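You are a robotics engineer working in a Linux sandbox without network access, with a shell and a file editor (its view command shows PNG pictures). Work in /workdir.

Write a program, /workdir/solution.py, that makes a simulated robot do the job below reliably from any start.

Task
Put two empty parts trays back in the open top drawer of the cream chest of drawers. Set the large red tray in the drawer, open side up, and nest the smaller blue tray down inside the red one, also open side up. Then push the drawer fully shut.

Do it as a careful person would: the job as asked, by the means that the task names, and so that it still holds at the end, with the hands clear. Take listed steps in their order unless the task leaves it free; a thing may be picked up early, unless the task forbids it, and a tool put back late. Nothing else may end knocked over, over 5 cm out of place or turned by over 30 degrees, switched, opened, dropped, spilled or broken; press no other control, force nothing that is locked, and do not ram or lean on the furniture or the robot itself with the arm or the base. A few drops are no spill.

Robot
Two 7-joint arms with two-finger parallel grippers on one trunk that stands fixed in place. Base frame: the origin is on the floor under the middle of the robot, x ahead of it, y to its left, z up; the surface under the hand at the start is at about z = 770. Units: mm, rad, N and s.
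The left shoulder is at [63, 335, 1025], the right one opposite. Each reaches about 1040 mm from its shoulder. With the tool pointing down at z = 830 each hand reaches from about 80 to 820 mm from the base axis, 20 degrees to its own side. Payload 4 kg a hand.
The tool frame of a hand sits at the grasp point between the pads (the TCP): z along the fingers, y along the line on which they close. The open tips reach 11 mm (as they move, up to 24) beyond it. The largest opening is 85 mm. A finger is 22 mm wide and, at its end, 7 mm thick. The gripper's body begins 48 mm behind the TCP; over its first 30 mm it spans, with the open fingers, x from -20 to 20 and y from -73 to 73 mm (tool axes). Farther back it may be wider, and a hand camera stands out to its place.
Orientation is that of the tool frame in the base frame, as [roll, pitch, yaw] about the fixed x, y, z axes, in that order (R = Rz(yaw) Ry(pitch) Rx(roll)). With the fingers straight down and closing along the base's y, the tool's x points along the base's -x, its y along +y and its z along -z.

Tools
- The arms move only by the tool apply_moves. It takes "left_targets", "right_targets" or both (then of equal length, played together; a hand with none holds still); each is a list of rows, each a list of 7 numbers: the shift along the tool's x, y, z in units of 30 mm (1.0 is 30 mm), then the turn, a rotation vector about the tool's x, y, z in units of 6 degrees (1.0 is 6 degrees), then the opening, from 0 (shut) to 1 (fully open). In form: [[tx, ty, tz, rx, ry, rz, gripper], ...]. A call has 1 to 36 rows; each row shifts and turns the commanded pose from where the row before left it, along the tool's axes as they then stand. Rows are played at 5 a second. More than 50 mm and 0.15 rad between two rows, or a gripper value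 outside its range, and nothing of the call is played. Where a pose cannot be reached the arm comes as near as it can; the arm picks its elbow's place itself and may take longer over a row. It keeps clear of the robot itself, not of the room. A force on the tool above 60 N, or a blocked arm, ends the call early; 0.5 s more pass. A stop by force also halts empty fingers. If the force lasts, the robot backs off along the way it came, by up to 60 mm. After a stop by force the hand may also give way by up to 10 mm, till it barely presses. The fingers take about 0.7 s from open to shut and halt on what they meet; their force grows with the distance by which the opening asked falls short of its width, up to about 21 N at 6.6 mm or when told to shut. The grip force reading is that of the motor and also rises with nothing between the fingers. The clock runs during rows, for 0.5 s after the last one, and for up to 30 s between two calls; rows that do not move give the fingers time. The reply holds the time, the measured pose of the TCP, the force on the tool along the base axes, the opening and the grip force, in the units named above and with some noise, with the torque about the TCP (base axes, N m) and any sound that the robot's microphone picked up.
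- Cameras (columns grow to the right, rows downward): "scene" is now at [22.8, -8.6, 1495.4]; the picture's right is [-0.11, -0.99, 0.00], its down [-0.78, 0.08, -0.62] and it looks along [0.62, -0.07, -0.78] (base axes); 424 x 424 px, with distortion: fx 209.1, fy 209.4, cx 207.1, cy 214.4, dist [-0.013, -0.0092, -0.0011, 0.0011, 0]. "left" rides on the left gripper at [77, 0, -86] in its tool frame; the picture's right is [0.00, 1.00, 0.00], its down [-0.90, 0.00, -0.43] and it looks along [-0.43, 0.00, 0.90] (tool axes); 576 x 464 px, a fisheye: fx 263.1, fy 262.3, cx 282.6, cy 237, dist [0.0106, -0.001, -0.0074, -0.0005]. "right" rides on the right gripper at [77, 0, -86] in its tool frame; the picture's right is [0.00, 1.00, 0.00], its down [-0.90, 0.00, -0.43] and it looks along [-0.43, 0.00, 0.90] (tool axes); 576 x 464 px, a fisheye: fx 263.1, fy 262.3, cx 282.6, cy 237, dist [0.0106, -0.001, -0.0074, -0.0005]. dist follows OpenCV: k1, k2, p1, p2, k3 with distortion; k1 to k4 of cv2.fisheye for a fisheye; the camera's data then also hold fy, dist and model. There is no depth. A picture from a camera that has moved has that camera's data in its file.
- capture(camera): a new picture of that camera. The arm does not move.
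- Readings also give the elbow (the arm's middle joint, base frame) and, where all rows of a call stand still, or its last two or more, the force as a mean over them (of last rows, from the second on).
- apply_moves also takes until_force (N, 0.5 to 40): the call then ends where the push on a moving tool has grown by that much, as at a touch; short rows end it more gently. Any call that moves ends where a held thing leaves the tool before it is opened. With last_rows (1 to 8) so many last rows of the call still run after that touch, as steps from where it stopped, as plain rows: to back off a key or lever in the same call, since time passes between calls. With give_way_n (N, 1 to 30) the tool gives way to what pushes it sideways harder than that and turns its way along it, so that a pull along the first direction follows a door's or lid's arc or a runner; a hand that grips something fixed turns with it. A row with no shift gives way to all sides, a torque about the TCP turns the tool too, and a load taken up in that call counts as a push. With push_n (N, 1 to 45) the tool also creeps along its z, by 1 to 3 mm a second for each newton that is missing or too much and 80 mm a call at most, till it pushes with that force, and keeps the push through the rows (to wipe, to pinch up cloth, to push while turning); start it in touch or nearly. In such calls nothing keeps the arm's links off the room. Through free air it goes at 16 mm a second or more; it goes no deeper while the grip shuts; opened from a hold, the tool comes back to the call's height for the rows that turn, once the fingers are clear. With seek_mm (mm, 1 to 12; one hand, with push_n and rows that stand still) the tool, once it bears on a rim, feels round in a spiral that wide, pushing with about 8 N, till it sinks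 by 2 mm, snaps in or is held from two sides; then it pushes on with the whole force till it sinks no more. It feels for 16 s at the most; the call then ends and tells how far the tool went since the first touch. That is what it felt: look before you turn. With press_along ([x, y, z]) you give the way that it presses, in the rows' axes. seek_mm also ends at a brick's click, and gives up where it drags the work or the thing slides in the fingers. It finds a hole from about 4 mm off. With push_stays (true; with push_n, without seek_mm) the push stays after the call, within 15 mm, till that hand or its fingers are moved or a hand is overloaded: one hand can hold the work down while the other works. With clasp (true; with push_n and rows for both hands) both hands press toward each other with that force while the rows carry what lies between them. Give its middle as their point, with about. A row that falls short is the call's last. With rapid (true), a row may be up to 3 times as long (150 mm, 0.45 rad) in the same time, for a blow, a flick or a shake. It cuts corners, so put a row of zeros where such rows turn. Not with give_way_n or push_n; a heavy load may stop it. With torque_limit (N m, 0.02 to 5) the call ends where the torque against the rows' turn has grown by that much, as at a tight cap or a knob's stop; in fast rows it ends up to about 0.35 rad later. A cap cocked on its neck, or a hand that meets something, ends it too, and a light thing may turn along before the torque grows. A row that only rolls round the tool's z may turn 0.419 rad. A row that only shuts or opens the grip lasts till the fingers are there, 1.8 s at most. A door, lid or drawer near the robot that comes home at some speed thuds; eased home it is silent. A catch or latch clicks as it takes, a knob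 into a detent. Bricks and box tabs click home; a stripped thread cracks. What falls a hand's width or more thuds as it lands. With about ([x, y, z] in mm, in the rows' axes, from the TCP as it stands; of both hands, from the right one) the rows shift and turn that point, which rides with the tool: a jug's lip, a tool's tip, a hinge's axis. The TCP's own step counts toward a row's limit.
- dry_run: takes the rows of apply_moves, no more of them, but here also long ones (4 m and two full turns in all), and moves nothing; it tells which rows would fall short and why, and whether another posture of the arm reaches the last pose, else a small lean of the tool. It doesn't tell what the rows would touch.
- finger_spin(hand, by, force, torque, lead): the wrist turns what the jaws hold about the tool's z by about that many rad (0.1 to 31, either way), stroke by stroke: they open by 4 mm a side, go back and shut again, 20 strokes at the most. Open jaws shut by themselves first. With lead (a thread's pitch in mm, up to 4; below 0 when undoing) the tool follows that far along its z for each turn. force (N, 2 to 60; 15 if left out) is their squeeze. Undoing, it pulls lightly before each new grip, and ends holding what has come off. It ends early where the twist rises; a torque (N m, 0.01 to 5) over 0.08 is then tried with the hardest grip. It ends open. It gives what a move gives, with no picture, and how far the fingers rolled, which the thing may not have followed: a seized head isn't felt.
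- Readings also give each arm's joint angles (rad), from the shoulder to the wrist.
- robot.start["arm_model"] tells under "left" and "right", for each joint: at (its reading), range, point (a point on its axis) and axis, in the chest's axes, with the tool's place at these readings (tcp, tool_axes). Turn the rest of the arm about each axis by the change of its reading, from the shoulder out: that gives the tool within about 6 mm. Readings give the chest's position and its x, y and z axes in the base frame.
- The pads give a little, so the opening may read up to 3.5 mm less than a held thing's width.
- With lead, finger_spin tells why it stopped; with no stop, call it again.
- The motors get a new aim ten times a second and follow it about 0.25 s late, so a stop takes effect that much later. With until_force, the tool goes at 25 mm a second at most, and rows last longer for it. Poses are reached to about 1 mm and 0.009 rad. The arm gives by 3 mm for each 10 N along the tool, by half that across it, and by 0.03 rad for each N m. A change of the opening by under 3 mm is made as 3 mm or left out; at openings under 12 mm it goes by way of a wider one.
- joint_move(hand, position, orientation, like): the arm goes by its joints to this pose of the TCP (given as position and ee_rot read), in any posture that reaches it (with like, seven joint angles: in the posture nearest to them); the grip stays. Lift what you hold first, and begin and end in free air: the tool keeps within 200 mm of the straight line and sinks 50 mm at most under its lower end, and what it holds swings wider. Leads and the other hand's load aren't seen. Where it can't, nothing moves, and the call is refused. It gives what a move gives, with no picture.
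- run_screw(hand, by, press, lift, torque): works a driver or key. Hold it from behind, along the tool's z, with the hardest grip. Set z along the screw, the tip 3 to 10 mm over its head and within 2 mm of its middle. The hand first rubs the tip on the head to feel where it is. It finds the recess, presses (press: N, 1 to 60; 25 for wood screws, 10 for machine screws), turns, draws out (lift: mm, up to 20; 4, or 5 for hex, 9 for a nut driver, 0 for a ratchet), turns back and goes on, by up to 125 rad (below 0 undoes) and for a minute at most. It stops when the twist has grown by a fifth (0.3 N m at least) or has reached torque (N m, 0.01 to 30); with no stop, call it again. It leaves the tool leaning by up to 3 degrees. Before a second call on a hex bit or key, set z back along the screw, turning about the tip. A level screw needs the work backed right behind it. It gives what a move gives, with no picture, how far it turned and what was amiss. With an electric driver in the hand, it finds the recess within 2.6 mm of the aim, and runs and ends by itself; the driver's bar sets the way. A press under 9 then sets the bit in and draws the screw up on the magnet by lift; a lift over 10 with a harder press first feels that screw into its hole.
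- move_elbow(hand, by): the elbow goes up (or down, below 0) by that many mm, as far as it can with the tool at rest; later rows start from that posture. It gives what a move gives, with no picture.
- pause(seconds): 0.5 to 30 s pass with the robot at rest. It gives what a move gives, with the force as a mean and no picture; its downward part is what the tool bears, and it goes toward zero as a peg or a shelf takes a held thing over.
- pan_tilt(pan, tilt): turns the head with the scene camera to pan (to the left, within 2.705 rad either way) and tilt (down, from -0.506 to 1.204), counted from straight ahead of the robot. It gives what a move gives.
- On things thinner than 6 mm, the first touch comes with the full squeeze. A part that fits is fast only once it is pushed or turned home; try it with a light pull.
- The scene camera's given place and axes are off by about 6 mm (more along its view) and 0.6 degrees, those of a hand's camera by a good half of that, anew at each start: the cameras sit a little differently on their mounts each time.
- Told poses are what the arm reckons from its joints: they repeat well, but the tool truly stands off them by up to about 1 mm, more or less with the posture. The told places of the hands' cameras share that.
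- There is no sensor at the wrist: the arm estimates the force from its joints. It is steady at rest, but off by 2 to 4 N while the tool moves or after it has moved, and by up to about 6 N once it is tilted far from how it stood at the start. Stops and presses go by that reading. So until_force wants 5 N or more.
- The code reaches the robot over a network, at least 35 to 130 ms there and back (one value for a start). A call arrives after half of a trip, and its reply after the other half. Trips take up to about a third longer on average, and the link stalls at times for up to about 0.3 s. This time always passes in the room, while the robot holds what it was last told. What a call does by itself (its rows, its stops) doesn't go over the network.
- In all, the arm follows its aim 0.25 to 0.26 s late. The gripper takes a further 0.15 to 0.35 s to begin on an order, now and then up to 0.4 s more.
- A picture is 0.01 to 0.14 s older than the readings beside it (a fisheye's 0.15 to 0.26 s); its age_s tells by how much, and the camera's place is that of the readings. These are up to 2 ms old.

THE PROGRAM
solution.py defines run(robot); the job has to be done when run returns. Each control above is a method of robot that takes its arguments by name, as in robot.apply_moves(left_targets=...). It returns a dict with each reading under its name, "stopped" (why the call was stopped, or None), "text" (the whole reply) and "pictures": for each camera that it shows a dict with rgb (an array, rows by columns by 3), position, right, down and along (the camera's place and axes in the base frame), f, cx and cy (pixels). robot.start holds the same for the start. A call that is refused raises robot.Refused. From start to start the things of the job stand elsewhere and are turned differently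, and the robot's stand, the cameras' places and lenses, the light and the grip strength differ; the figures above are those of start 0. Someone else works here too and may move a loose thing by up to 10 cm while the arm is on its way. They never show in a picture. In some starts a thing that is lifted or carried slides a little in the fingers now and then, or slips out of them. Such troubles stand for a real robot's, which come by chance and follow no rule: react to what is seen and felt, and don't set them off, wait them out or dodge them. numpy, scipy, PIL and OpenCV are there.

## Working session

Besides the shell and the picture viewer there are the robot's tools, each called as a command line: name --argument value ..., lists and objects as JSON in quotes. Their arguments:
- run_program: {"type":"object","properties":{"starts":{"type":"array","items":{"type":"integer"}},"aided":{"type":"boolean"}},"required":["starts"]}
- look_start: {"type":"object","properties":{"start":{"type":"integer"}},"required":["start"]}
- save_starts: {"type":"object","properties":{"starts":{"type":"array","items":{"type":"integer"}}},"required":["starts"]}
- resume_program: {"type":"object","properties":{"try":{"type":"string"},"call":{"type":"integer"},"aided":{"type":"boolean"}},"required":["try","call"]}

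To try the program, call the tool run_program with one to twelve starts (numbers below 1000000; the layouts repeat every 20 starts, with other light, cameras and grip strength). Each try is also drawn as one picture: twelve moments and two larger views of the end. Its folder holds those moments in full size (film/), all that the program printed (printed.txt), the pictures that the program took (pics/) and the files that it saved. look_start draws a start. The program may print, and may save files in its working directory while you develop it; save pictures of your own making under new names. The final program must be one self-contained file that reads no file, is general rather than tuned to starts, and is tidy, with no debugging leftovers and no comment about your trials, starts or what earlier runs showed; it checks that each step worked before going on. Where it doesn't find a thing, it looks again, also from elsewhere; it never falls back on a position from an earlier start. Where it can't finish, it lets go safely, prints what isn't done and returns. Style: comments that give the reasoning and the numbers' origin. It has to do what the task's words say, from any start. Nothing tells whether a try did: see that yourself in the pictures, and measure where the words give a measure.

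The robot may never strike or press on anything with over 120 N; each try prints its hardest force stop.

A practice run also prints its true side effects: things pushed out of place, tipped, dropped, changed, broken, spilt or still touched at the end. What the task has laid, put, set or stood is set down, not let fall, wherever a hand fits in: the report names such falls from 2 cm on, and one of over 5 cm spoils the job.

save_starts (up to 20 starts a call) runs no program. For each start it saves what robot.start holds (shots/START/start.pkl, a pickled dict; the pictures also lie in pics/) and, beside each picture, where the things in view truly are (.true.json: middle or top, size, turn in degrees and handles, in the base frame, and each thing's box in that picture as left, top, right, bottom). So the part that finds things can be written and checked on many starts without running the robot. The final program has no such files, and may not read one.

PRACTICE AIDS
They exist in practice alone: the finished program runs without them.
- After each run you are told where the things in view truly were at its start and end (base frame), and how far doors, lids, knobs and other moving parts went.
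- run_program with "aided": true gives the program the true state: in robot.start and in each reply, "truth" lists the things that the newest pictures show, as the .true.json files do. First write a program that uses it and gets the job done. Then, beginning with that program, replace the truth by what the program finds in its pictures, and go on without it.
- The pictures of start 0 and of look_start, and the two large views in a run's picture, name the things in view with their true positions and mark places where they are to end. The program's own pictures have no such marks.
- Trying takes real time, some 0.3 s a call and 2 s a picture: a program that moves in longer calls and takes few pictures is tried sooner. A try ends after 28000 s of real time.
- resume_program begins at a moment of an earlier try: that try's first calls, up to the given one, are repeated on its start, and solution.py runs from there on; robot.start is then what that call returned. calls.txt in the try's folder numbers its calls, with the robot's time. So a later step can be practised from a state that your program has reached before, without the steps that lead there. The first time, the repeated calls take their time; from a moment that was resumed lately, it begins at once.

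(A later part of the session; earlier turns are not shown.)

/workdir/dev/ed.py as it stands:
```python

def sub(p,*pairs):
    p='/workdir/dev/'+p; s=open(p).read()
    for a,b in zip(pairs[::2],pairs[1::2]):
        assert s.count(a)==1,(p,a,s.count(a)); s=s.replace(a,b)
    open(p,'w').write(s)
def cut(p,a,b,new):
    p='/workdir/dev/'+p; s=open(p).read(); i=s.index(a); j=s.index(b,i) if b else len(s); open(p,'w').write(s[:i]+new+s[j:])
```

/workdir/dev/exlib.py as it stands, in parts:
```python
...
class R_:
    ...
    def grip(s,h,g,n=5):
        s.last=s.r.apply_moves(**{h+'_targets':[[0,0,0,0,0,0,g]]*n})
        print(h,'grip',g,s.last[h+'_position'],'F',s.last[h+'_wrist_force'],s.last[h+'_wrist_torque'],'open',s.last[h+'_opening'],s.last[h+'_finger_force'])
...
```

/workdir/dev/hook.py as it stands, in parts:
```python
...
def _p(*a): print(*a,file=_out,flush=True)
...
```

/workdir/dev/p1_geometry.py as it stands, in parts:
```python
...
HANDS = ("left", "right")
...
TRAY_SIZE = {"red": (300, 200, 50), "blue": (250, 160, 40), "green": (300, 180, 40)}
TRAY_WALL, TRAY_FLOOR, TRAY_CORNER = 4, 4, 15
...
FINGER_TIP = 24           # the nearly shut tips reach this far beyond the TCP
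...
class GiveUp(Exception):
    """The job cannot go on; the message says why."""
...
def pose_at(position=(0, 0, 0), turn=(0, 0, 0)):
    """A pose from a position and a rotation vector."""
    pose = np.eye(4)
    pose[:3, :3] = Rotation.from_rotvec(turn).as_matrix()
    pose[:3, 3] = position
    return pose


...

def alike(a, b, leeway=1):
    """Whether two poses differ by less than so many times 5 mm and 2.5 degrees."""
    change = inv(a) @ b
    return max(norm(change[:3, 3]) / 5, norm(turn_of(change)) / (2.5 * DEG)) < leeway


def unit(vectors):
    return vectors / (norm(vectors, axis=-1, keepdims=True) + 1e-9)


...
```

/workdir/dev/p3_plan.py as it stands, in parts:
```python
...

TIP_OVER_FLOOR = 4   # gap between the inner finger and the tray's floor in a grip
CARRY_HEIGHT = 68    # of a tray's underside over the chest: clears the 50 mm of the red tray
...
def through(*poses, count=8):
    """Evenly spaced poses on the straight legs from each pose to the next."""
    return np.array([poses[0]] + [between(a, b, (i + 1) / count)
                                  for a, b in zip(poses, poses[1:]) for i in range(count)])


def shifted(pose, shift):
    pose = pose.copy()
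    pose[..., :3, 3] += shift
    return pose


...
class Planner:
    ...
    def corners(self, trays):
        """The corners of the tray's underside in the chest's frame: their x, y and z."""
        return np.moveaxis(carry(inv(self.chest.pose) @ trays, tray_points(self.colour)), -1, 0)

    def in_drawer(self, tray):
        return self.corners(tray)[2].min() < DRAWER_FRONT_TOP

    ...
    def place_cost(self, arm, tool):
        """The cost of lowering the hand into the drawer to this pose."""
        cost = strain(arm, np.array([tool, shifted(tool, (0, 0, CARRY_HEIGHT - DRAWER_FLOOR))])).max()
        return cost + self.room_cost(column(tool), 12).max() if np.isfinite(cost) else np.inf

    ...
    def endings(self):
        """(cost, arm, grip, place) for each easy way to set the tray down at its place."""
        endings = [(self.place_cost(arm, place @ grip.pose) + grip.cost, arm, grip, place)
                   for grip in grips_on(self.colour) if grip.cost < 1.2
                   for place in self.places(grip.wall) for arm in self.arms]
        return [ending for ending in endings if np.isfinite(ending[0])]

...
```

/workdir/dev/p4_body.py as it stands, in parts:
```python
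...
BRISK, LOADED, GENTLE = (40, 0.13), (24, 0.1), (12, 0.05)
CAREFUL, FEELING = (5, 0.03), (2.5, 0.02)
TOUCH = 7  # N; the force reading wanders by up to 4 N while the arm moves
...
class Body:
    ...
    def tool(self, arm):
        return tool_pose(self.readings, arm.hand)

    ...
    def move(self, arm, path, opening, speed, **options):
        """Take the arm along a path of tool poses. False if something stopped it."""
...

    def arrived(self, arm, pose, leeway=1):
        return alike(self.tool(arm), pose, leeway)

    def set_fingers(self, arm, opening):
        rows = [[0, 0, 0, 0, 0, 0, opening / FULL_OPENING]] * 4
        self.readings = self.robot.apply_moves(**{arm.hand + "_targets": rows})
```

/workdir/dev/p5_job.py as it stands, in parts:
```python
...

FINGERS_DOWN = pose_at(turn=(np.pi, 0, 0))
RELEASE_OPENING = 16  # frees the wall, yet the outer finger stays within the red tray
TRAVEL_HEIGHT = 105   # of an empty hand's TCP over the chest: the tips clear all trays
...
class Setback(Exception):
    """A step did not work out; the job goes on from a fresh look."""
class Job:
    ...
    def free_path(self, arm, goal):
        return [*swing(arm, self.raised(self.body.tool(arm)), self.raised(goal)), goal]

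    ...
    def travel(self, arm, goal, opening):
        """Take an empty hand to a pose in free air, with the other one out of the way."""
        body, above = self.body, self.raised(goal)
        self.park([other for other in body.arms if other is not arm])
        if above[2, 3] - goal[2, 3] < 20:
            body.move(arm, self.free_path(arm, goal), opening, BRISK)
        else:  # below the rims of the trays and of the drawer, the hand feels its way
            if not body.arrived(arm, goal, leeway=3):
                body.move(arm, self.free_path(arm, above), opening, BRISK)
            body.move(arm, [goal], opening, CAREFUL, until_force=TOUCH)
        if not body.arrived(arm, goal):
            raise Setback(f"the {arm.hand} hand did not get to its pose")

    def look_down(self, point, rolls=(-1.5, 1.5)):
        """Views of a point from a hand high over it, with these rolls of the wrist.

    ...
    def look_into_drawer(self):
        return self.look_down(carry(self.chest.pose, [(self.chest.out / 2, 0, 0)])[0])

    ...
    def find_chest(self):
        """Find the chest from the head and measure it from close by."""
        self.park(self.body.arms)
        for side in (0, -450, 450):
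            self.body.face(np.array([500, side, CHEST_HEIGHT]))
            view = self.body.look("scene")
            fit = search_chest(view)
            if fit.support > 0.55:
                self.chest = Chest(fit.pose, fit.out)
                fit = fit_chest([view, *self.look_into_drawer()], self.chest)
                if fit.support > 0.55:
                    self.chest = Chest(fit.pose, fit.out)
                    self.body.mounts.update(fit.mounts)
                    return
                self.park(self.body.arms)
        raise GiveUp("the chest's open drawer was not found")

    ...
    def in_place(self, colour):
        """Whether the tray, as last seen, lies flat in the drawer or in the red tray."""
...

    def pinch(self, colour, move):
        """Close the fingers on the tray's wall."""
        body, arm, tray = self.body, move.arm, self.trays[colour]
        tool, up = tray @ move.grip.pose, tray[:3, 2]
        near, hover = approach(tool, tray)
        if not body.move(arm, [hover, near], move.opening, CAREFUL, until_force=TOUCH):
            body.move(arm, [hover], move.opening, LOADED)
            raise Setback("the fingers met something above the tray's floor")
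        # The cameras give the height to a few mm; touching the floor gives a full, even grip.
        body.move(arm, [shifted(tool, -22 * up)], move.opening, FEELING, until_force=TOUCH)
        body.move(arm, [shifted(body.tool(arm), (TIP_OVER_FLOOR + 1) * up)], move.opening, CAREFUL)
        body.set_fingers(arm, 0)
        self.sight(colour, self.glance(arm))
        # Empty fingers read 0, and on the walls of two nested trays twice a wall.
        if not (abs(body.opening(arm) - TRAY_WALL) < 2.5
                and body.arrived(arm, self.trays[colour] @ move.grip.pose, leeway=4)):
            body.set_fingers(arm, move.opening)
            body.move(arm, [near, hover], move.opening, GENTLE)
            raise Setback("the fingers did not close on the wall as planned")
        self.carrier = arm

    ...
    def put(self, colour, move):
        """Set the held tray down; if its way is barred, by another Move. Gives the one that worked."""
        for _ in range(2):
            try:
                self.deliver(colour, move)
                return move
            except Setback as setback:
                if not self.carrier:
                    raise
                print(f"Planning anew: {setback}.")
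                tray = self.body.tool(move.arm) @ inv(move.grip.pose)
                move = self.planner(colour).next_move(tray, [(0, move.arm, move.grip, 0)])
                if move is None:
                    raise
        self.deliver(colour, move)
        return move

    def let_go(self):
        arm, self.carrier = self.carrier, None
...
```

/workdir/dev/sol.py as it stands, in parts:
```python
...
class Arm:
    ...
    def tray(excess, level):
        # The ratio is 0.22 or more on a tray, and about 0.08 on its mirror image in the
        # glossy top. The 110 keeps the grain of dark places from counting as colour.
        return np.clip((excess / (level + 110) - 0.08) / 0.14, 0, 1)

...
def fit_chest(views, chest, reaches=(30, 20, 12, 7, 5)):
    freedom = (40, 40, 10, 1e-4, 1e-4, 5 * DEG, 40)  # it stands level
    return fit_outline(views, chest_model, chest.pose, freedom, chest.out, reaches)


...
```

```bash
cd /workdir/dev && python3 - <<'E'
from ed import *
sub('p5_job.py','FINGERS_DOWN = pose_at(turn=(np.pi, 0, 0))\n','',
'''            if not body.arrived(arm, goal, leeway=3):
                body.move(arm, self.free_path(arm, above), opening, BRISK)
            body.move(arm, [goal], opening, CAREFUL, until_force=TOUCH)
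''','''            if not body.arrived(arm, goal):
                body.move(arm, self.free_path(arm, above), opening, BRISK)
                body.move(arm, [above], opening, GENTLE)
            body.move(arm, [goal], opening, CAREFUL, until_force=TOUCH)
''','move.grip.pose, leeway=4)):','move.grip.pose)):',
'''                fit = fit_chest([view, *self.look_into_drawer()], self.chest)
''','''                views = [view, *map(self.body.look, HANDS), *self.look_into_drawer()]
                fit = fit_chest(views, self.chest)
''',
'''        if move is None:
            if not self.in_place(colour):
                raise GiveUp(f"no hand can take the {colour} tray where it lies")
            self.stowed.append(colour)  # it came to lie there by itself
            return
''','''        if move is None:
            self.nudge(colour)
            return
''','''    def pinch(self, colour, move):''','''    def nudge(self, colour):
        """Push a tray that lies too near the drawer's walls, so that a hand gets room beside it."""
        body, planner = self.body, self.planner(colour)
        push = planner.in_drawer(self.trays[colour]) and planner.push(self.trays[colour])
        if not push:
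            raise GiveUp(f"no hand can take the {colour} tray where it lies")
        arm, start, end = push
        self.travel(arm, start, 0)
        body.move(arm, [end], 0, CAREFUL, until_force=TOUCH)
        clear = shifted(body.tool(arm), 8 * unit(start[:3, 3] - end[:3, 3]))
        body.move(arm, [clear, shifted(clear, (0, 0, 55))], 0, GENTLE)

    def pinch(self, colour, move):''')
sub('p4_body.py','''    def arrived(self, arm, pose, leeway=1):
        return alike(self.tool(arm), pose, leeway)
''','''    def arrived(self, arm, pose):
        """Rows are relative steps, so a long move may end some 10 mm off; the next one mends that."""
        return alike(self.tool(arm), pose, leeway=3)
''')
sub('p1_geometry.py','def alike(a, b, leeway=1):','def alike(a, b, leeway):')
sub('p3_plan.py','TIP_OVER_FLOOR = 4 ','FINGERS_DOWN = pose_at(turn=(np.pi, 0, 0))\nTIP_OVER_FLOOR = 4 ')
open('p3_plan.py','a').write('''
    def push(self, tray):
        """An arm, and the two ends of a stroke that pushes the tray from inside toward its place."""
        way = min([(inv(tray) @ place)[:2, 3] for *_, place in self.endings()], key=norm, default=(0, 0))
        axis = np.abs(way).argmax()
        ahead = tray[:3, axis] * np.sign(way[axis])
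        contact = TRAY_SIZE[self.colour][axis] / 2 - TRAY_WALL - 9  # shut fingers are 14 x 22 mm
        for length, quarter, arm in product(np.arange(abs(way[axis]), 5, -15), range(4), self.arms):
            middle = tray @ pose_at((0, 0, FINGER_TIP + 20), (0, 0, quarter * np.pi / 2)) @ FINGERS_DOWN
            stroke = [shifted(middle, (contact + step) * ahead) for step in (-15, length)]
            if all(np.isfinite(self.place_cost(arm, tool)) for tool in stroke):
                return arm, *stroke
        return None
''')
E
cat > drop.py <<'E'
# development only: lets a tray fall on purpose, to practise the recovery
_D={}
_deliver=Job.deliver
def _dl(self,colour,move):
    b=self.body
    if 'rng' not in _D: _D['rng']=np.random.default_rng(int(np.asarray(b.robot.start['pictures']['scene']['rgb']).sum())+DROPSEED)
    if colour in _D or not move.final or colour not in DROPCOL: return _deliver(self,colour,move)
    _D[colour]=1; rng=_D['rng']; arm=move.arm; hold=move.grip.pose
    P=self.planner(colour); way=through(*P.way(arm,hold,b.tool(arm)@inv(hold),move.target),count=4)
    x=rng.uniform(*DROPX); xs=P.corners(way@inv(hold))[0].mean(1); i=int(np.argmin(abs(xs-x)))
    b.move(arm,way[:i+1],0,LOADED); b.set_fingers(arm,12); b.set_fingers(arm,0)
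    _p('DROP',colour,xs[i]); self.carrier=None
    raise Setback('forced drop')
Job.deliver=_dl
E
echo "DROPSEED=0; DROPX=(95,135); DROPCOL=('red','blue')" > cfg.py; python3 build.py hook.py cfg.py drop.py
```

```text
(no output)
```

run_program --starts '[0,2,3,5,6,9]' --aided true

```text
start 0: the program ran to its end; ended at 317 s after 147 calls; force stops 0; side effects: done tray was dropped, not set down; picture: runs/010_start0/film.png
truly, at the start (base frame, mm): reject tray middle [746.0, -3.0, 1023.0], turned -159.0 degrees; insole chest second column first drawer inside top [477.0, -185.0, 770.0], turned -176.0 degrees; strap tray middle [782.0, 382.0, 1018.0], turned -22.0 degrees; insole chest second column first drawer middle [449.0, -187.0, 829.0], slid to 300.0 (shut 0.0, open 420.0)
truly, at the end (base frame, mm): reject tray middle [686.0, -144.0, 795.0], turned -85.0 degrees; insole chest second column first drawer inside top [776.0, -162.0, 770.0], turned -176.0 degrees; strap tray middle [671.0, -144.0, 794.0], turned -85.0 degrees; insole chest second column first drawer middle [748.0, -164.0, 829.0], slid to -0.0 (shut 0.0, open 420.0); passed sample tray middle [753.0, -503.0, 1018.0], turned -176.0 degrees
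truly, parts that move: insole chest second column first drawer slides from 0 (shut) to 420 (open) mm: 300 at the start, -0 to 300 on the way, -0 at the end; insole chest first column first drawer slides from 0 (shut) to 420 (open) mm: 0 at the start, 0 to 0 on the way, 0 at the end; insole chest first column second drawer slides from 0 (shut) to 420 (open) mm: 0 at the start, 0 to 0 on the way, 0 at the end; insole chest second column second drawer slides from 0 (shut) to 420 (open) mm: 0 at the start, 0 to 0 on the way, 0 at the end
Trying again: forced drop.
Trying again: forced drop.
Trying again: the fingers did not close on the wall as planned.
Done: the trays are nested in the drawer, and the drawer is shut.

start 2: the program ran to its end; ended at 257 s after 113 calls; force stops 0; side effects: done tray was dropped, not set down; picture: runs/010_start2/film.png
truly, at the start (base frame, mm): reject tray middle [695.0, -157.0, 1016.0], turned 94.0 degrees; insole chest second column first drawer inside top [489.0, -24.0, 763.0], turned 173.0 degrees; strap tray middle [767.0, 174.0, 1011.0], turned -26.0 degrees; insole chest second column first drawer middle [460.0, -21.0, 821.0], slid to 300.0 (shut 0.0, open 420.0)
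truly, at the end (base frame, mm): reject tray middle [698.0, -75.0, 788.0], turned 84.0 degrees; strap tray middle [699.0, -78.0, 787.0], turned -95.0 degrees; insole chest second column first drawer middle [758.0, -57.0, 821.0], slid to -0.0 (shut 0.0, open 420.0); passed sample tray middle [665.0, -648.0, 1011.0], turned 173.0 degrees; insole chest third column first drawer middle [700.0, -541.0, 821.0], slid to 0.0 (shut 0.0, open 420.0)
truly, parts that move: insole chest second column first drawer slides from 0 (shut) to 420 (open) mm: 300 at the start, -0 to 300 on the way, -0 at the end; insole chest third column first drawer slides from 0 (shut) to 420 (open) mm: 0 at the start, 0 to 0 on the way, 0 at the end; insole chest second column second drawer slides from 0 (shut) to 420 (open) mm: 0 at the start, 0 to 0 on the way, 0 at the end; insole chest first column first drawer slides from 0 (shut) to 420 (open) mm: 0 at the start, 0 to 0 on the way, 0 at the end
Trying again: forced drop.
Trying again: forced drop.
Done: the trays are nested in the drawer, and the drawer is shut.

start 3: the program ran to its end; ended at 294 s after 123 calls; force stops 0; side effects: done tray was dropped, not set down; picture: runs/010_start3/film.png
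truly, at the start (base frame, mm): reject tray middle [786.0, -329.0, 1033.0], turned 102.0 degrees; insole chest second column first drawer inside top [470.0, -167.0, 780.0], turned -176.0 degrees; strap tray middle [619.0, -29.0, 1028.0], turned 1.0 degrees; insole chest second column first drawer middle [442.0, -169.0, 838.0], slid to 300.0 (shut 0.0, open 420.0)
truly, at the end (base frame, mm): reject tray middle [678.0, -181.0, 805.0], turned 93.0 degrees; strap tray middle [677.0, -188.0, 804.0], turned -86.0 degrees; insole chest second column first drawer middle [741.0, -150.0, 838.0], slid to -0.0 (shut 0.0, open 420.0); passed sample tray middle [757.0, -744.0, 1028.0], turned -176.0 degrees
truly, parts that move: insole chest second column first drawer slides from 0 (shut) to 420 (open) mm: 300 at the start, -0 to 300 on the way, -0 at the end
Trying again: forced drop.
Trying again: forced drop.
Done: the trays are nested in the drawer, and the drawer is shut.

start 5: the program ran to its end; ended at 96 s after 40 calls; force stops 0; side effects: reject tray tipped; reject tray was dropped, not set down; picture: runs/010_start5/film.png
truly, at the start (base frame, mm): reject tray middle [721.0, -201.0, 1033.0], turned 128.0 degrees; insole chest second column first drawer inside top [437.0, -42.0, 780.0], turned 177.0 degrees; strap tray middle [692.0, 265.0, 1028.0], turned -57.0 degrees; insole chest second column first drawer middle [409.0, -40.0, 839.0], slid to 300.0 (shut 0.0, open 420.0); passed sample tray middle [654.0, -598.0, 1028.0], turned 177.0 degrees
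truly, at the end (base frame, mm): reject tray middle [302.0, -82.0, 880.0], turned 91.0 degrees; insole chest second column first drawer inside top [437.0, -42.0, 780.0], turned 177.0 degrees; strap tray middle [692.0, 265.0, 1028.0], turned -57.0 degrees; insole chest second column first drawer middle [409.0, -40.0, 839.0], slid to 300.0 (shut 0.0, open 420.0); passed sample tray middle [654.0, -598.0, 1028.0], turned 177.0 degrees; insole chest third column first drawer middle [679.0, -546.0, 839.0], slid to 0.0 (shut 0.0, open 420.0)
truly, parts that move: insole chest second column first drawer slides from 0 (shut) to 420 (open) mm: 300 at the start, 300 to 300 on the way, 300 at the end; insole chest third column first drawer slides from 0 (shut) to 420 (open) mm: 0 at the start, 0 to 0 on the way, 0 at the end; insole chest second column second drawer slides from 0 (shut) to 420 (open) mm: 0 at the start, 0 to 0 on the way, 0 at the end
Trying again: forced drop.
Not done (no hand can take the red tray where it lies): the red tray is not put away, the blue tray is not put away, the drawer is not shut.

start 6: the program ran to its end; ended at 278 s after 129 calls; force stops 0; side effects: done tray was dropped, not set down; picture: runs/010_start6/film.png
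truly, at the start (base frame, mm): reject tray middle [810.0, -237.0, 1034.0], turned -49.0 degrees; insole chest second column first drawer inside top [711.0, -337.0, 782.0], turned -138.0 degrees; strap tray middle [573.0, 294.0, 1029.0], turned 172.0 degrees; insole chest second column first drawer middle [690.0, -355.0, 840.0], slid to 300.0 (shut 0.0, open 420.0)
truly, at the end (base frame, mm): strap tray middle [891.0, -218.0, 805.0], turned 132.0 degrees; insole chest second column first drawer middle [914.0, -155.0, 840.0], slid to -0.0 (shut 0.0, open 420.0)
truly, parts that move: insole chest second column first drawer slides from 0 (shut) to 420 (open) mm: 300 at the start, -0 to 300 on the way, -0 at the end; insole chest first column first drawer slides from 0 (shut) to 420 (open) mm: 0 at the start, 0 to 0 on the way, 0 at the end; insole chest second column second drawer slides from 0 (shut) to 420 (open) mm: 0 at the start, 0 to 0 on the way, 0 at the end; insole chest first column second drawer slides from 0 (shut) to 420 (open) mm: 0 at the start, 0 to 0 on the way, 0 at the end
Trying again: forced drop.
Trying again: forced drop.
Done: the trays are nested in the drawer, and the drawer is shut.

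start 9: the program ran to its end; ended at 204 s after 85 calls; force stops 0; side effects: reject tray was dropped, not set down; done tray was dropped, not set down; picture: runs/010_start9/film.png
truly, at the start (base frame, mm): reject tray middle [804.0, -180.0, 1034.0], turned 51.0 degrees; insole chest second column first drawer inside top [486.0, -145.0, 781.0], turned -173.0 degrees; strap tray middle [633.0, 150.0, 1029.0], turned -179.0 degrees; insole chest second column first drawer middle [458.0, -148.0, 839.0], slid to 300.0 (shut 0.0, open 420.0)
truly, at the end (base frame, mm): reject tray middle [397.0, -180.0, 806.0], turned -83.0 degrees; insole chest second column first drawer inside top [486.0, -145.0, 781.0], turned -173.0 degrees; strap tray middle [397.0, -185.0, 805.0], turned 97.0 degrees; insole chest second column first drawer middle [458.0, -148.0, 839.0], slid to 300.0 (shut 0.0, open 420.0)
truly, parts that move: insole chest second column first drawer slides from 0 (shut) to 420 (open) mm: 300 at the start, 300 to 300 on the way, 300 at the end; insole chest third column first drawer slides from 0 (shut) to 420 (open) mm: 0 at the start, 0 to 0 on the way, 0 at the end; insole chest first column first drawer slides from 0 (shut) to 420 (open) mm: 0 at the start, 0 to 0 on the way, 0 at the end
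Trying again: forced drop.
Trying again: forced drop.
Not done (no hand can take the blue tray where it lies): the blue tray is not put away, the drawer is not shut.
```

```bash
cd /workdir && ls . dev runs && wc -l dev/p*.py && cat dev/p1_geometry.py
```

```text
.:
dev
m0.png
m1.png
pics
runs
shots
solution.py
start0

dev:
build.py
cam.py
cfg.py
drop.py
ed.py
ex1.py
exlib.py
hook.py
mont.py
p1_geometry.py
p2_vision.py
p3_plan.py
p4_body.py
p5_job.py
rect.py
show.sh
sol.py
t1.py
t10.py
t11.py
t2.py
t3.py
t4.py
t5.py
t6.py
t7.py
t8.py
t9.py
util.py

runs:
002_start10
003_start0
004_start0
005_start10
006_start1
006_start19
006_start3
006_start6
007_start0
007_start1
007_start11
007_start12
007_start13
007_start2
007_start4
007_start5
007_start6
007_start7
007_start8
007_start9
008_start1
008_start10
008_start11
008_start12
008_start14
008_start15
008_start16
008_start17
008_start18
008_start19
008_start4
008_start7
009_start0
010_start0
010_start2
010_start3
010_start5
010_start6
010_start9
  220 dev/p1_geometry.py
  315 dev/p2_vision.py
  304 dev/p3_plan.py
   88 dev/p4_body.py
  402 dev/p5_job.py
 1329 total
"""Nest the red and the blue tray in the open drawer, then push the drawer shut.

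The chest and the trays are found by fitting their outlines to the pictures. A tray is
pinched by one wall. Only a grip on a short wall leaves the hand room in the drawer, so a
tray that cannot be taken that way is first set down at a handier place on the chest.
Every move of a tray starts from a fresh look and is checked by another one, so a tray that
was shifted or has slipped is simply taken up again from where it lies.

Lengths are in mm, angles in rad, forces in N. A pose is a 4 x 4 matrix in the base frame.
"""
from collections import namedtuple
from itertools import product

import cv2
import numpy as np
from numpy.linalg import inv, norm
from scipy.ndimage import map_coordinates
from scipy.spatial.transform import Rotation

DEG = np.pi / 180
HANDS = ("left", "right")

# Outer length, width and height of the trays. A tray's frame lies in the middle of its
# underside, with x along its length. The green tray only has to be kept clear of.
TRAY_SIZE = {"red": (300, 200, 50), "blue": (250, 160, 40), "green": (300, 180, 40)}
TRAY_WALL, TRAY_FLOOR, TRAY_CORNER = 4, 4, 15

# The chest's frame lies on the front edge of its top, over the middle of the drawer, with x
# the way the drawer opens and z up. These are the furniture's own measures.
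CHEST_HALF_WIDTH = 760
CHEST_HEIGHT = 1000       # only seeds the search: the robot stands up to 10 mm higher or lower
DRAWER_FLOOR, DRAWER_SIDE_TOP, DRAWER_FRONT_TOP = -228, -49, -30
DRAWER_HALF_INSIDE, DRAWER_HALF_OUTSIDE = 214, 232
DRAWER_UNDERSIDE = -242
DRAWER_INNER_FRONT = -44  # x of the inside of the front wall when shut
DRAWER_FACE = -3          # x of the front's face when shut: the top overhangs it a little

FINGER_TIP = 24           # the nearly shut tips reach this far beyond the TCP
FULL_OPENING = 85


class GiveUp(Exception):
    """The job cannot go on; the message says why."""


# ---------------------------------------------------------------------------- geometry

def pose_at(position=(0, 0, 0), turn=(0, 0, 0)):
    """A pose from a position and a rotation vector."""
    pose = np.eye(4)
    pose[:3, :3] = Rotation.from_rotvec(turn).as_matrix()
    pose[:3, 3] = position
    return pose


def carry(pose, points):
    """Points given in the frame of a pose (or of each of many), in the outer frame."""
    return np.asarray(points) @ pose[..., :3, :3].swapaxes(-1, -2) + pose[..., None, :3, 3]


def turn_of(pose):
    return Rotation.from_matrix(pose[:3, :3]).as_rotvec()


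def yaw_of(pose):
    return np.arctan2(pose[..., 1, 0], pose[..., 0, 0])


def tilt_of(pose):
    return np.arccos(np.clip(pose[2, 2], -1, 1))


def alike(a, b, leeway):
    """Whether two poses differ by less than so many times 5 mm and 2.5 degrees."""
    change = inv(a) @ b
    return max(norm(change[:3, 3]) / 5, norm(turn_of(change)) / (2.5 * DEG)) < leeway


def unit(vectors):
    return vectors / (norm(vectors, axis=-1, keepdims=True) + 1e-9)


def grid(*axes):
    """All combinations of the given coordinates, one point a row."""
    return np.stack(np.meshgrid(*axes, indexing="ij"), -1).reshape(-1, len(axes)).astype(float)


class Box:
    """A box between two corners in the frame of a pose: an obstacle to hands and to sight."""

    def __init__(self, pose, low, high):
        self.into = inv(pose)
        self.low, self.high = np.minimum(low, high), np.maximum(low, high)

    def distance(self, points):
        """Distance of points from the box, below zero inside it."""
        local = carry(self.into, points)
        beyond = np.maximum(self.low - local, local - self.high)
        return norm(np.maximum(beyond, 0), axis=-1) + np.minimum(beyond.max(-1), 0)

    def hides(self, eye, points):
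        """Whether the lines of sight from the eye to the points pass through the box."""
        start = carry(self.into, [eye])
        way = carry(self.into, points) - start + 1e-9
        a, b = (self.low - start) / way, (self.high - start) / way
        enter, leave = np.minimum(a, b).max(-1), np.maximum(a, b).min(-1)
        return (enter < leave) & (enter < 1) & (leave > 0)


def tray_solids(colour, pose):
    """A tray's floor and four walls as boxes."""
    x, y, z = np.multiply(TRAY_SIZE[colour], (0.5, 0.5, 1))
    solids = [Box(pose, (-x, -y, 0), (x, y, TRAY_FLOOR))]
    for side in (-1, 1):
        solids += [Box(pose, (side * (x - TRAY_WALL), -y, 0), (side * x, y, z)),
                   Box(pose, (-x, side * (y - TRAY_WALL), 0), (x, side * y, z))]
    return solids


def tray_points(colour, count=2, heights=(0,)):
    """A square grid of points over a tray's plan; by default the corners of its underside."""
    length, width, _ = TRAY_SIZE[colour]
    shares = np.linspace(-0.5, 0.5, count)
    return grid(shares * length, shares * width, heights)


class Chest(namedtuple("Chest", "pose out")):
    """The chest's pose, and how far its drawer stands out."""

    def flatten(self, tray):
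        """The tray's pose set exactly on the top or the drawer's floor; None if it lies otherwise."""
        local = inv(self.pose) @ tray
        for level in (0, DRAWER_FLOOR):
            if abs(local[2, 3] - level) < 20 and tilt_of(local) < 6 * DEG:
                return self.pose @ pose_at((*local[:2, 3], level), (0, 0, yaw_of(local)))
        return None

    def front(self):
        """Corners of the drawer's cream front, a board of 494 x 222 x 18 mm."""
        face = self.out + DRAWER_FACE
        return (face - 18, -247, DRAWER_FRONT_TOP - 222), (face, 247, DRAWER_FRONT_TOP)

    def solids(self):
        """The top, the drawer's front, floor and sides, and the shut drawers beside it."""
        face, inner = self.out + DRAWER_FACE, self.out + DRAWER_INNER_FRONT
        outside = DRAWER_HALF_OUTSIDE
        spans = [((-800, -CHEST_HALF_WIDTH, -25), (0, CHEST_HALF_WIDTH, 0)),
                 self.front(),
                 ((inner, -outside, DRAWER_UNDERSIDE), (face, outside, DRAWER_SIDE_TOP)),
                 ((-500, -outside, DRAWER_UNDERSIDE), (face, outside, DRAWER_FLOOR))]
        for side in (-1, 1):
            spans += [((-500, side * DRAWER_HALF_INSIDE, DRAWER_UNDERSIDE),
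                       (face, side * outside, DRAWER_SIDE_TOP)),
                      ((-800, side * 250, -900), (DRAWER_FACE, side * CHEST_HALF_WIDTH, -25))]
        return [Box(self.pose, low, high) for low, high in spans]


def tool_pose(readings, hand):
    turn = Rotation.from_euler("xyz", readings[hand + "_ee_rot"]).as_rotvec()
    return pose_at(readings[hand + "_position"], turn)


class Arm:
    """Shoulder, link lengths and joint limits of one arm, from the robot's own model."""

    def __init__(self, start, hand):
        model = start["arm_model"][hand]
        point = np.array(model["point"])
        self.hand = hand
        self.shoulder = start["chest position"] + point[1] @ np.array(start["chest axes"])
        self.upper, self.fore = norm(point[3] - point[1]), norm(point[5] - point[3])
        self.wrist_to_tcp = norm(model["tcp"] - point[5])
        self.limit = np.array(model["range"])[:, 1]
        self.sense = np.sign(model["axis"][0][2])  # the two arms' first joints are mirrored

    def bearing(self, tools):
        """The direction in which tools lie from the shoulder, seen from above."""
        away = tools[..., :3, 3] - self.shoulder
        return np.arctan2(away[..., 1], away[..., 0])

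    def outline(self, readings):
        """Boxes a little larger than the arm and its hand, to tell what they hide."""
        tool = tool_pose(readings, self.hand)
        pad = readings[self.hand + "_opening"] / 2
        boxes = [Box(tool, (-24, -45, -100), (24, 45, -42)),       # palm
                 Box(tool, (-42, -42, -165), (42, 42, -92)),       # motor
                 Box(tool, (30, -52, -170), (78, 52, -135)),       # housing on the wrist
                 Box(tool, (30, -22, -125), (106, 22, -90))]       # camera, behind its lens
        for side in (-1, 1):
            boxes += [Box(tool, (-17, side * (pad - 5), -45), (17, side * (pad + 18), 28)),
                      Box(tool, (-24, side * pad, -45), (24, side * (pad / 2 + 56), -8)),
                      Box(tool, (-24, 0, -80), (24, side * (pad / 4 + 68), -35))]
        joints = [self.shoulder - (0, 0, 280), self.shoulder, readings[self.hand + "_elbow"],
                  *carry(tool, [(0, 0, -self.wrist_to_tcp), (0, 0, -190)])]
        for a, b in zip(joints, joints[1:]):
            along = np.subtract(b, a)
            turn = Rotation.align_vectors([along], [(0, 0, 1)])[0].as_rotvec()
            boxes.append(Box(pose_at(a, turn), (-52, -52, -45), (52, 52, norm(along) + 45)))
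        return boxes

    def posture(self, tools):
        """For tool poses: the angle left to the nearest joint stop, and the wrist's roll.

        The elbow is taken to stand above the line from shoulder to wrist, which is about
        where the arm keeps it.
        """
        x, z = tools[..., :3, 0], tools[..., :3, 2]
        span = tools[..., :3, 3] - self.wrist_to_tcp * z - self.shoulder
        length, ahead = norm(span, axis=-1), unit(span)
        up = unit((0, 0, 1) - ahead * ahead[..., 2:])
        cos_elbow = (length**2 - self.upper**2 - self.fore**2) / (2 * self.upper * self.fore)
        elbow = np.arccos(np.clip(cos_elbow, -1, 1))
        dip = np.arctan2(self.upper * np.sin(elbow), self.fore + self.upper * np.cos(elbow))
        forearm = ahead * np.cos(dip)[..., None] - up * np.sin(dip)[..., None]
        bend = np.arccos(np.clip((forearm * z).sum(-1), -1, 1))
        roll = np.arctan2((np.cross(forearm, x) * z).sum(-1), (forearm * x).sum(-1))
        # A straight elbow and a straight wrist are singular, so they count as stops too.
        slack = np.minimum.reduce([elbow - 0.3, self.limit[3] - elbow,
                                   bend - 0.3, self.limit[5] - bend])
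        return slack, roll
```

```bash
cd /workdir && cat dev/p3_plan.py
```

```text
# ---------------------------------------------------------------------------- planning

FINGERS_DOWN = pose_at(turn=(np.pi, 0, 0))
TIP_OVER_FLOOR = 4   # gap between the inner finger and the tray's floor in a grip
CARRY_HEIGHT = 68    # of a tray's underside over the chest: clears the 50 mm of the red tray
HOVER_HEIGHT = 70    # of the hand over its grip: the tips are then 30 mm above the rim
NEAR_HEIGHT = 16     # of the hand over its grip, from where it goes straight down
LEAST_SLACK = 0.05   # to a joint's stop
ROLL_RESERVE = 0.35  # the wrist's roll shifts about this much with the elbow's place

# A way to hold a tray: the tool's pose in the tray's frame, the wall (quarter turns from +x,
# so even for the short ones), and how much worse it is than an upright grip at the middle.
Grip = namedtuple("Grip", "pose wall cost")

# One move of a tray; final says whether the target is its place in the drawer.
Move = namedtuple("Move", "arm grip opening target final")


def between(a, b, share):
    """The pose that lies a share of the way from a to b."""
    pose = a @ pose_at(turn=share * turn_of(inv(a) @ b))
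    pose[:3, 3] += share * (b[:3, 3] - a[:3, 3])
    return pose


def through(*poses, count=8):
    """Evenly spaced poses on the straight legs from each pose to the next."""
    return np.array([poses[0]] + [between(a, b, (i + 1) / count)
                                  for a, b in zip(poses, poses[1:]) for i in range(count)])


def shifted(pose, shift):
    pose = pose.copy()
    pose[..., :3, 3] += shift
    return pose


def column(tools):
    """The poses that a hand passes on its way straight up out of the drawer."""
    return np.array([shifted(tools, (0, 0, rise)) for rise in range(0, 200, 33)])


def hand_points(opening):
    """Points on the hand's hull in the tool's frame, measured from its side views."""
    pad = opening / 2
    ring = [(np.cos(a), np.sin(a)) for a in np.arange(8) * np.pi / 4]
    swept = np.linspace(2, pad + 7, 6)  # the fingers, and the way they go when they shut
    half = np.vstack([grid([-11, 11], swept, [FINGER_TIP, 8, -10]),
                      grid([-18, 18], [pad + 25], [-18]),                         # their links
                      grid([-18, 18], [pad * 0.6 + 45], [-40]),
                      grid([-20, 20], [pad / 4 + 64], [-60]),                     # knuckles
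                      grid([-20, 20], [0], [-48]),                                # palm
                      [(70, 14, -90), (90, 14, -80), (99, 14, -100)],             # camera
                      grid([42, 70], [45], [-140, -162])])                        # housing
    wrist = [(radius * c, radius * s, -back) for c, s in ring
             for radius, back in ((39, 100), (39, 140), (39, 170), (39, 200), (42, 240), (48, 310))]
    return np.vstack([half, half * (1, -1, 1), wrist])


def clearance(poses, points, solids):
    """For each pose, the least distance between the points that ride on it and the solids."""
    placed = carry(poses, points)
    return np.min([box.distance(placed).min(-1) for box in solids], axis=0)


def grips_on(colour):
    """Pinches on each wall. The hand may lean within the wall's plane, which keeps the pads
    flat on it and lengthens the reach; toward the hand's camera there is less room for it."""
    size = TRAY_SIZE[colour]
    grips = []
    for wall, flip, lean, aside in product(range(4), (0, np.pi), (-20, -10, 0, 10, 20, 30, 40, 50),
                                           (0, -0.12, 0.12, -0.28, 0.28)):
        aside *= size[1 - wall % 2]
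        tip = FINGER_TIP * np.cos(lean * DEG) + 11 * abs(np.sin(lean * DEG))
        place = ((size[wall % 2] - TRAY_WALL) / 2, aside, TRAY_FLOOR + TIP_OVER_FLOOR + tip)
        pose = (pose_at(turn=(0, 0, wall * np.pi / 2)) @ pose_at(place, (0, 0, np.pi / 2 + flip))
                @ pose_at(turn=(np.pi, 0, 0)) @ pose_at(turn=(0, lean * DEG, 0)))
        grips.append(Grip(pose, wall, (lean / 30)**2 + (aside / 30)**2))
    return grips


def approach(tool, tray):
    """Two poses over a grip: one straight above it, and the hover pose.

    The hover pose lies back along the fingers, which takes no more reach than the grip.
    """
    up, back = tray[..., :3, 2], -tool[..., :3, 2]
    near = shifted(tool, NEAR_HEIGHT * up)
    return near, shifted(near, back * (HOVER_HEIGHT - NEAR_HEIGHT) / (back * up).sum(-1, keepdims=True))


def strain(arm, tools):
    """A cost that grows toward the joints' stops, and is infinite beyond them."""
    slack, roll = arm.posture(tools)
    slack = np.minimum(slack, arm.limit[6] - ROLL_RESERVE - abs(roll))
    return np.where(slack > LEAST_SLACK, (np.maximum(0.3 - slack, 0) / 0.15)**2, np.inf)


def can_follow(arm, tools):
    """Whether the arm can go along these poses without a joint running into its stop."""
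    slack, roll = arm.posture(tools)
    return slack.min() > 0 and abs(np.unwrap(roll)).max() < arm.limit[6] - ROLL_RESERVE


def crowding(room, least):
    """A cost for less than 25 mm of room, infinite under the least room."""
    return np.where(room > least, (np.maximum(25 - room, 0) / 12)**2, np.inf)


class Planner:
    """Chooses hand, grip and way for one tray, given the chest and the other trays."""

    def __init__(self, arms, chest, trays, colour):
        self.arms, self.chest, self.colour = arms, chest, colour
        self.others = {other: pose for other, pose in trays.items() if other != colour}
        self.neighbours = [box for item in self.others.items() for box in tray_solids(*item)]
        self.solids = chest.solids() + self.neighbours
        self.opening_depth = chest.out + DRAWER_INNER_FRONT

    def corners(self, trays):
        """The corners of the tray's underside in the chest's frame: their x, y and z."""
        return np.moveaxis(carry(inv(self.chest.pose) @ trays, tray_points(self.colour)), -1, 0)

    def in_drawer(self, tray):
        return self.corners(tray)[2].min() < DRAWER_FRONT_TOP

    def fits_opening(self, tray):
        """Whether a tray at this pose can go straight in and out of the drawer, with 8 mm to spare."""
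        x, y, _ = self.corners(tray)
        return min(x.min(), self.opening_depth - x.max(), DRAWER_HALF_INSIDE - abs(y).max()) > 8

    def places(self, wall):
        """Where the tray may end up when held by this wall: with that end left or right."""
        if wall % 2 or (self.colour == "blue" and "red" not in self.others):
            return []
        if self.colour == "red":
            # Mid-drawer there are 64 mm beside the tray, just what the knuckles take.
            base = self.chest.pose @ pose_at((self.opening_depth / 2, 0, DRAWER_FLOOR), (0, 0, np.pi / 2))
            shift = 24
        else:
            # Of the 42 mm of play in the red tray, the outer finger needs a part.
            base, shift = self.others["red"] @ pose_at((0, 0, TRAY_FLOOR)), 5
        away = pose_at((shift if wall else -shift, 0, 0))
        return [place for place in (base @ away, base @ pose_at(turn=(0, 0, np.pi)) @ away)
                if self.fits_opening(place)]

    def room_cost(self, tools, opening):
        """The fingers may come close to things, the rest of the hand should not."""
        points = hand_points(opening)
        fingers = points[:, 2] > -20
        return np.where(clearance(tools, points[fingers], self.solids) > 2,
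                        crowding(clearance(tools, points[~fingers], self.solids), 7), np.inf)

    def place_cost(self, arm, tool):
        """The cost of lowering the hand into the drawer to this pose."""
        cost = strain(arm, np.array([tool, shifted(tool, (0, 0, CARRY_HEIGHT - DRAWER_FLOOR))])).max()
        return cost + self.room_cost(column(tool), 12).max() if np.isfinite(cost) else np.inf

    def routes(self, hold, start, target):
        """Ways for the tray to get above the target, as lists of its poses, best first."""
        def at_carry_height(tray):
            return shifted(tray, (0, 0, max(CARRY_HEIGHT - self.corners(tray)[2].min(), 0)))

        def at_depth(tray, x):
            return shifted(tray, (x - self.corners(tray)[0].mean()) * self.chest.pose[:3, 0])

        near, lifted = rise = [tool @ inv(hold) for tool in approach(start @ hold, start)]
        if self.corners(start)[2].min() > NEAR_HEIGHT:  # it is in the air already
            rise = [start]
        if self.in_drawer(start) and self.in_drawer(target):
            hull = tray_points(self.colour, 18, (0, TRAY_SIZE[self.colour][2]))
            for low in ([near, shifted(target, (0, 0, NEAR_HEIGHT))],
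                        [near, lifted, shifted(target, (0, 0, HOVER_HEIGHT))]):
                if clearance(through(*low)[1:], hull, self.solids).min() > -3:
                    yield low
        if self.in_drawer(start) and not self.fits_opening(lifted):
            # Square it up about the grip and bring it out from under the top.
            askew = np.pi / 2 - yaw_of(inv(self.chest.pose) @ start) % np.pi
            pivot = pose_at((lifted @ hold)[:3, 3])
            square = pivot @ pose_at(turn=(0, 0, askew)) @ inv(pivot) @ lifted
            rise.append(at_depth(square, self.opening_depth / 2))
        rise.append(at_carry_height(rise[-1]))
        end = at_carry_height(target)
        if self.in_drawer(target) and not self.in_drawer(start):
            # Stay over the chest up to the drawer, so that a tray that slips does not end on the floor.
            for x in (-110, -60, -10, 40):
                yield [*rise, at_depth(end, x), end]
        yield [*rise, end]

    def way(self, arm, hold, start, target):
        """Tool poses that carry the tray from start to above the target, or None."""
        # Crates stand at the back of the chest: swing no deeper than trays lie anyway.
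        deepest = min(self.corners(start)[0].min() - 25, -450)
        farthest = max(self.corners(start)[0].max() + 25, self.chest.out)
        for route in self.routes(hold, start, target):
            # Turning about the tray's middle sweeps least; about the grip it needs less reach.
            for tools in (through(*route) @ hold, through(*(pose @ hold for pose in route))):
                x = self.corners(tools @ inv(hold))[0]
                if (can_follow(arm, tools) and deepest < x.min() and x.max() < farthest
                        and clearance(tools[1:], hand_points(TRAY_WALL), self.solids).min() > 3):
                    return tools
        return None

    def picks(self, tray):
        """(cost, arm, grip, opening) for each way to take the tray from where it lies."""
        grips = grips_on(self.colour)
        tools = tray @ np.array([grip.pose for grip in grips])
        near, hover = approach(tools, tray)
        stages = np.array([tools, near, *(column(hover) if self.in_drawer(tray) else [hover])])
        picks = []
        for arm in self.arms:
            costs = strain(arm, stages[:3]).max(0)
            usable = np.flatnonzero(np.isfinite(costs))
            # Wide fingers forgive more; narrow ones get into a gap beside another tray.
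            for opening, extra in ((44, 0), (16, 3)):
                room = self.room_cost(stages[:, usable], opening).max(0)
                picks += [(costs[i] + grips[i].cost + cost + extra, arm, grips[i], opening)
                          for i, cost in zip(usable, room) if np.isfinite(cost)]
                usable = usable[~np.isfinite(room)]
        return picks

    def endings(self):
        """(cost, arm, grip, place) for each easy way to set the tray down at its place."""
        endings = [(self.place_cost(arm, place @ grip.pose) + grip.cost, arm, grip, place)
                   for grip in grips_on(self.colour) if grip.cost < 1.2
                   for place in self.places(grip.wall) for arm in self.arms]
        return [ending for ending in endings if np.isfinite(ending[0])]

    def can_carry(self, arm, grip, tray, target):
        return self.way(arm, grip.pose, tray, target) is not None

    def free_spots(self):
        """Poses on the front part of the chest's top that keep a hand's room to other trays."""
        spots = self.chest.pose @ [pose_at((x, y, 0), (0, 0, yaw * DEG)) for x, y, yaw in grid(
            [-125, -175, -225, -275], np.arange(-560, 561, 40), np.arange(0, 360, 22.5))]
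        x, y, _ = self.corners(spots)
        spots = spots[(x.max(1) < -20) & (abs(y).max(1) < CHEST_HALF_WIDTH - 30)]
        if not self.neighbours:
            return spots
        return spots[clearance(spots, tray_points(self.colour, 6, [5]), self.neighbours) > 55]

    def direct_move(self, tray, picks):
        """The cost and the Move that take the tray to its place with one grip."""
        options = [(cost + self.place_cost(arm, place @ grip.pose) + norm(turn_of(inv(tray) @ place)) / 2,
                    Move(arm, grip, opening, place, True))
                   for cost, arm, grip, opening in picks for place in self.places(grip.wall)]
        for cost, move in sorted(options, key=lambda option: option[0]):
            if np.isfinite(cost) and self.can_carry(move.arm, move.grip, tray, move.target):
                return cost, move
        return np.inf, None

    def staged_move(self, tray, picks):
        """The cost and the Move to a spot on the chest from which the tray can go to its place.

        While there is no way to that place, any spot will do.
        """
        spots, endings = self.free_spots(), self.endings()
        if not (len(spots) and picks):
            return np.inf, None

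        def leg_costs(cost, arm, grip, other_end):
            tools = spots @ grip.pose
            turn = (yaw_of(spots) - yaw_of(other_end) + np.pi) % (2 * np.pi) - np.pi
            cost = (cost + strain(arm, np.array([tools, *approach(tools, spots)])).max(0)
                    + abs(turn) / 2 + norm(spots[:, :3, 3] - other_end[:3, 3], axis=1) / 500)
            # The wrist rolls against the turn; a full circle's difference means through its stop.
            roll = arm.posture(tools)[1] - arm.posture(other_end @ grip.pose)[1]
            return np.where(abs(roll + turn) < np.pi, cost, np.inf)

        first = np.array([leg_costs(cost, arm, grip, tray) for cost, arm, grip, _ in picks])
        second = np.array([leg_costs(*ending) for ending in endings] or [np.zeros(len(spots))])
        total = first.min(0) + second.min(0)
        for i in np.argsort(total)[:min(np.isfinite(total).sum(), 60)]:
            if endings:
                _, arm, grip, place = endings[second[:, i].argmin()]
                if not self.can_carry(arm, grip, spots[i], place):
                    continue
            _, arm, grip, opening = picks[first[:, i].argmin()]
            if self.can_carry(arm, grip, tray, spots[i]):
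                return total[i], Move(arm, grip, opening, spots[i], False)
        return np.inf, None

    def next_move(self, tray, picks=None):
        """The best next Move of the tray, or None. A second grip has to be worth its while."""
        picks = picks or self.picks(tray)
        cost, move = self.direct_move(tray, picks)
        if cost > 6:
            staged_cost, staged = self.staged_move(tray, picks)
            if staged_cost + 3 < cost:
                return staged
        return move

    def push(self, tray):
        """An arm, and the two ends of a stroke that pushes the tray from inside toward its place."""
        way = min([(inv(tray) @ place)[:2, 3] for *_, place in self.endings()], key=norm, default=(0, 0))
        axis = np.abs(way).argmax()
        ahead = tray[:3, axis] * np.sign(way[axis])
        contact = TRAY_SIZE[self.colour][axis] / 2 - TRAY_WALL - 9  # shut fingers are 14 x 22 mm
        for length, quarter, arm in product(np.arange(abs(way[axis]), 5, -15), range(4), self.arms):
            middle = tray @ pose_at((0, 0, FINGER_TIP + 20), (0, 0, quarter * np.pi / 2)) @ FINGERS_DOWN
            stroke = [shifted(middle, (contact + step) * ahead) for step in (-15, length)]
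            if all(np.isfinite(self.place_cost(arm, tool)) for tool in stroke):
                return arm, *stroke
        return None
```

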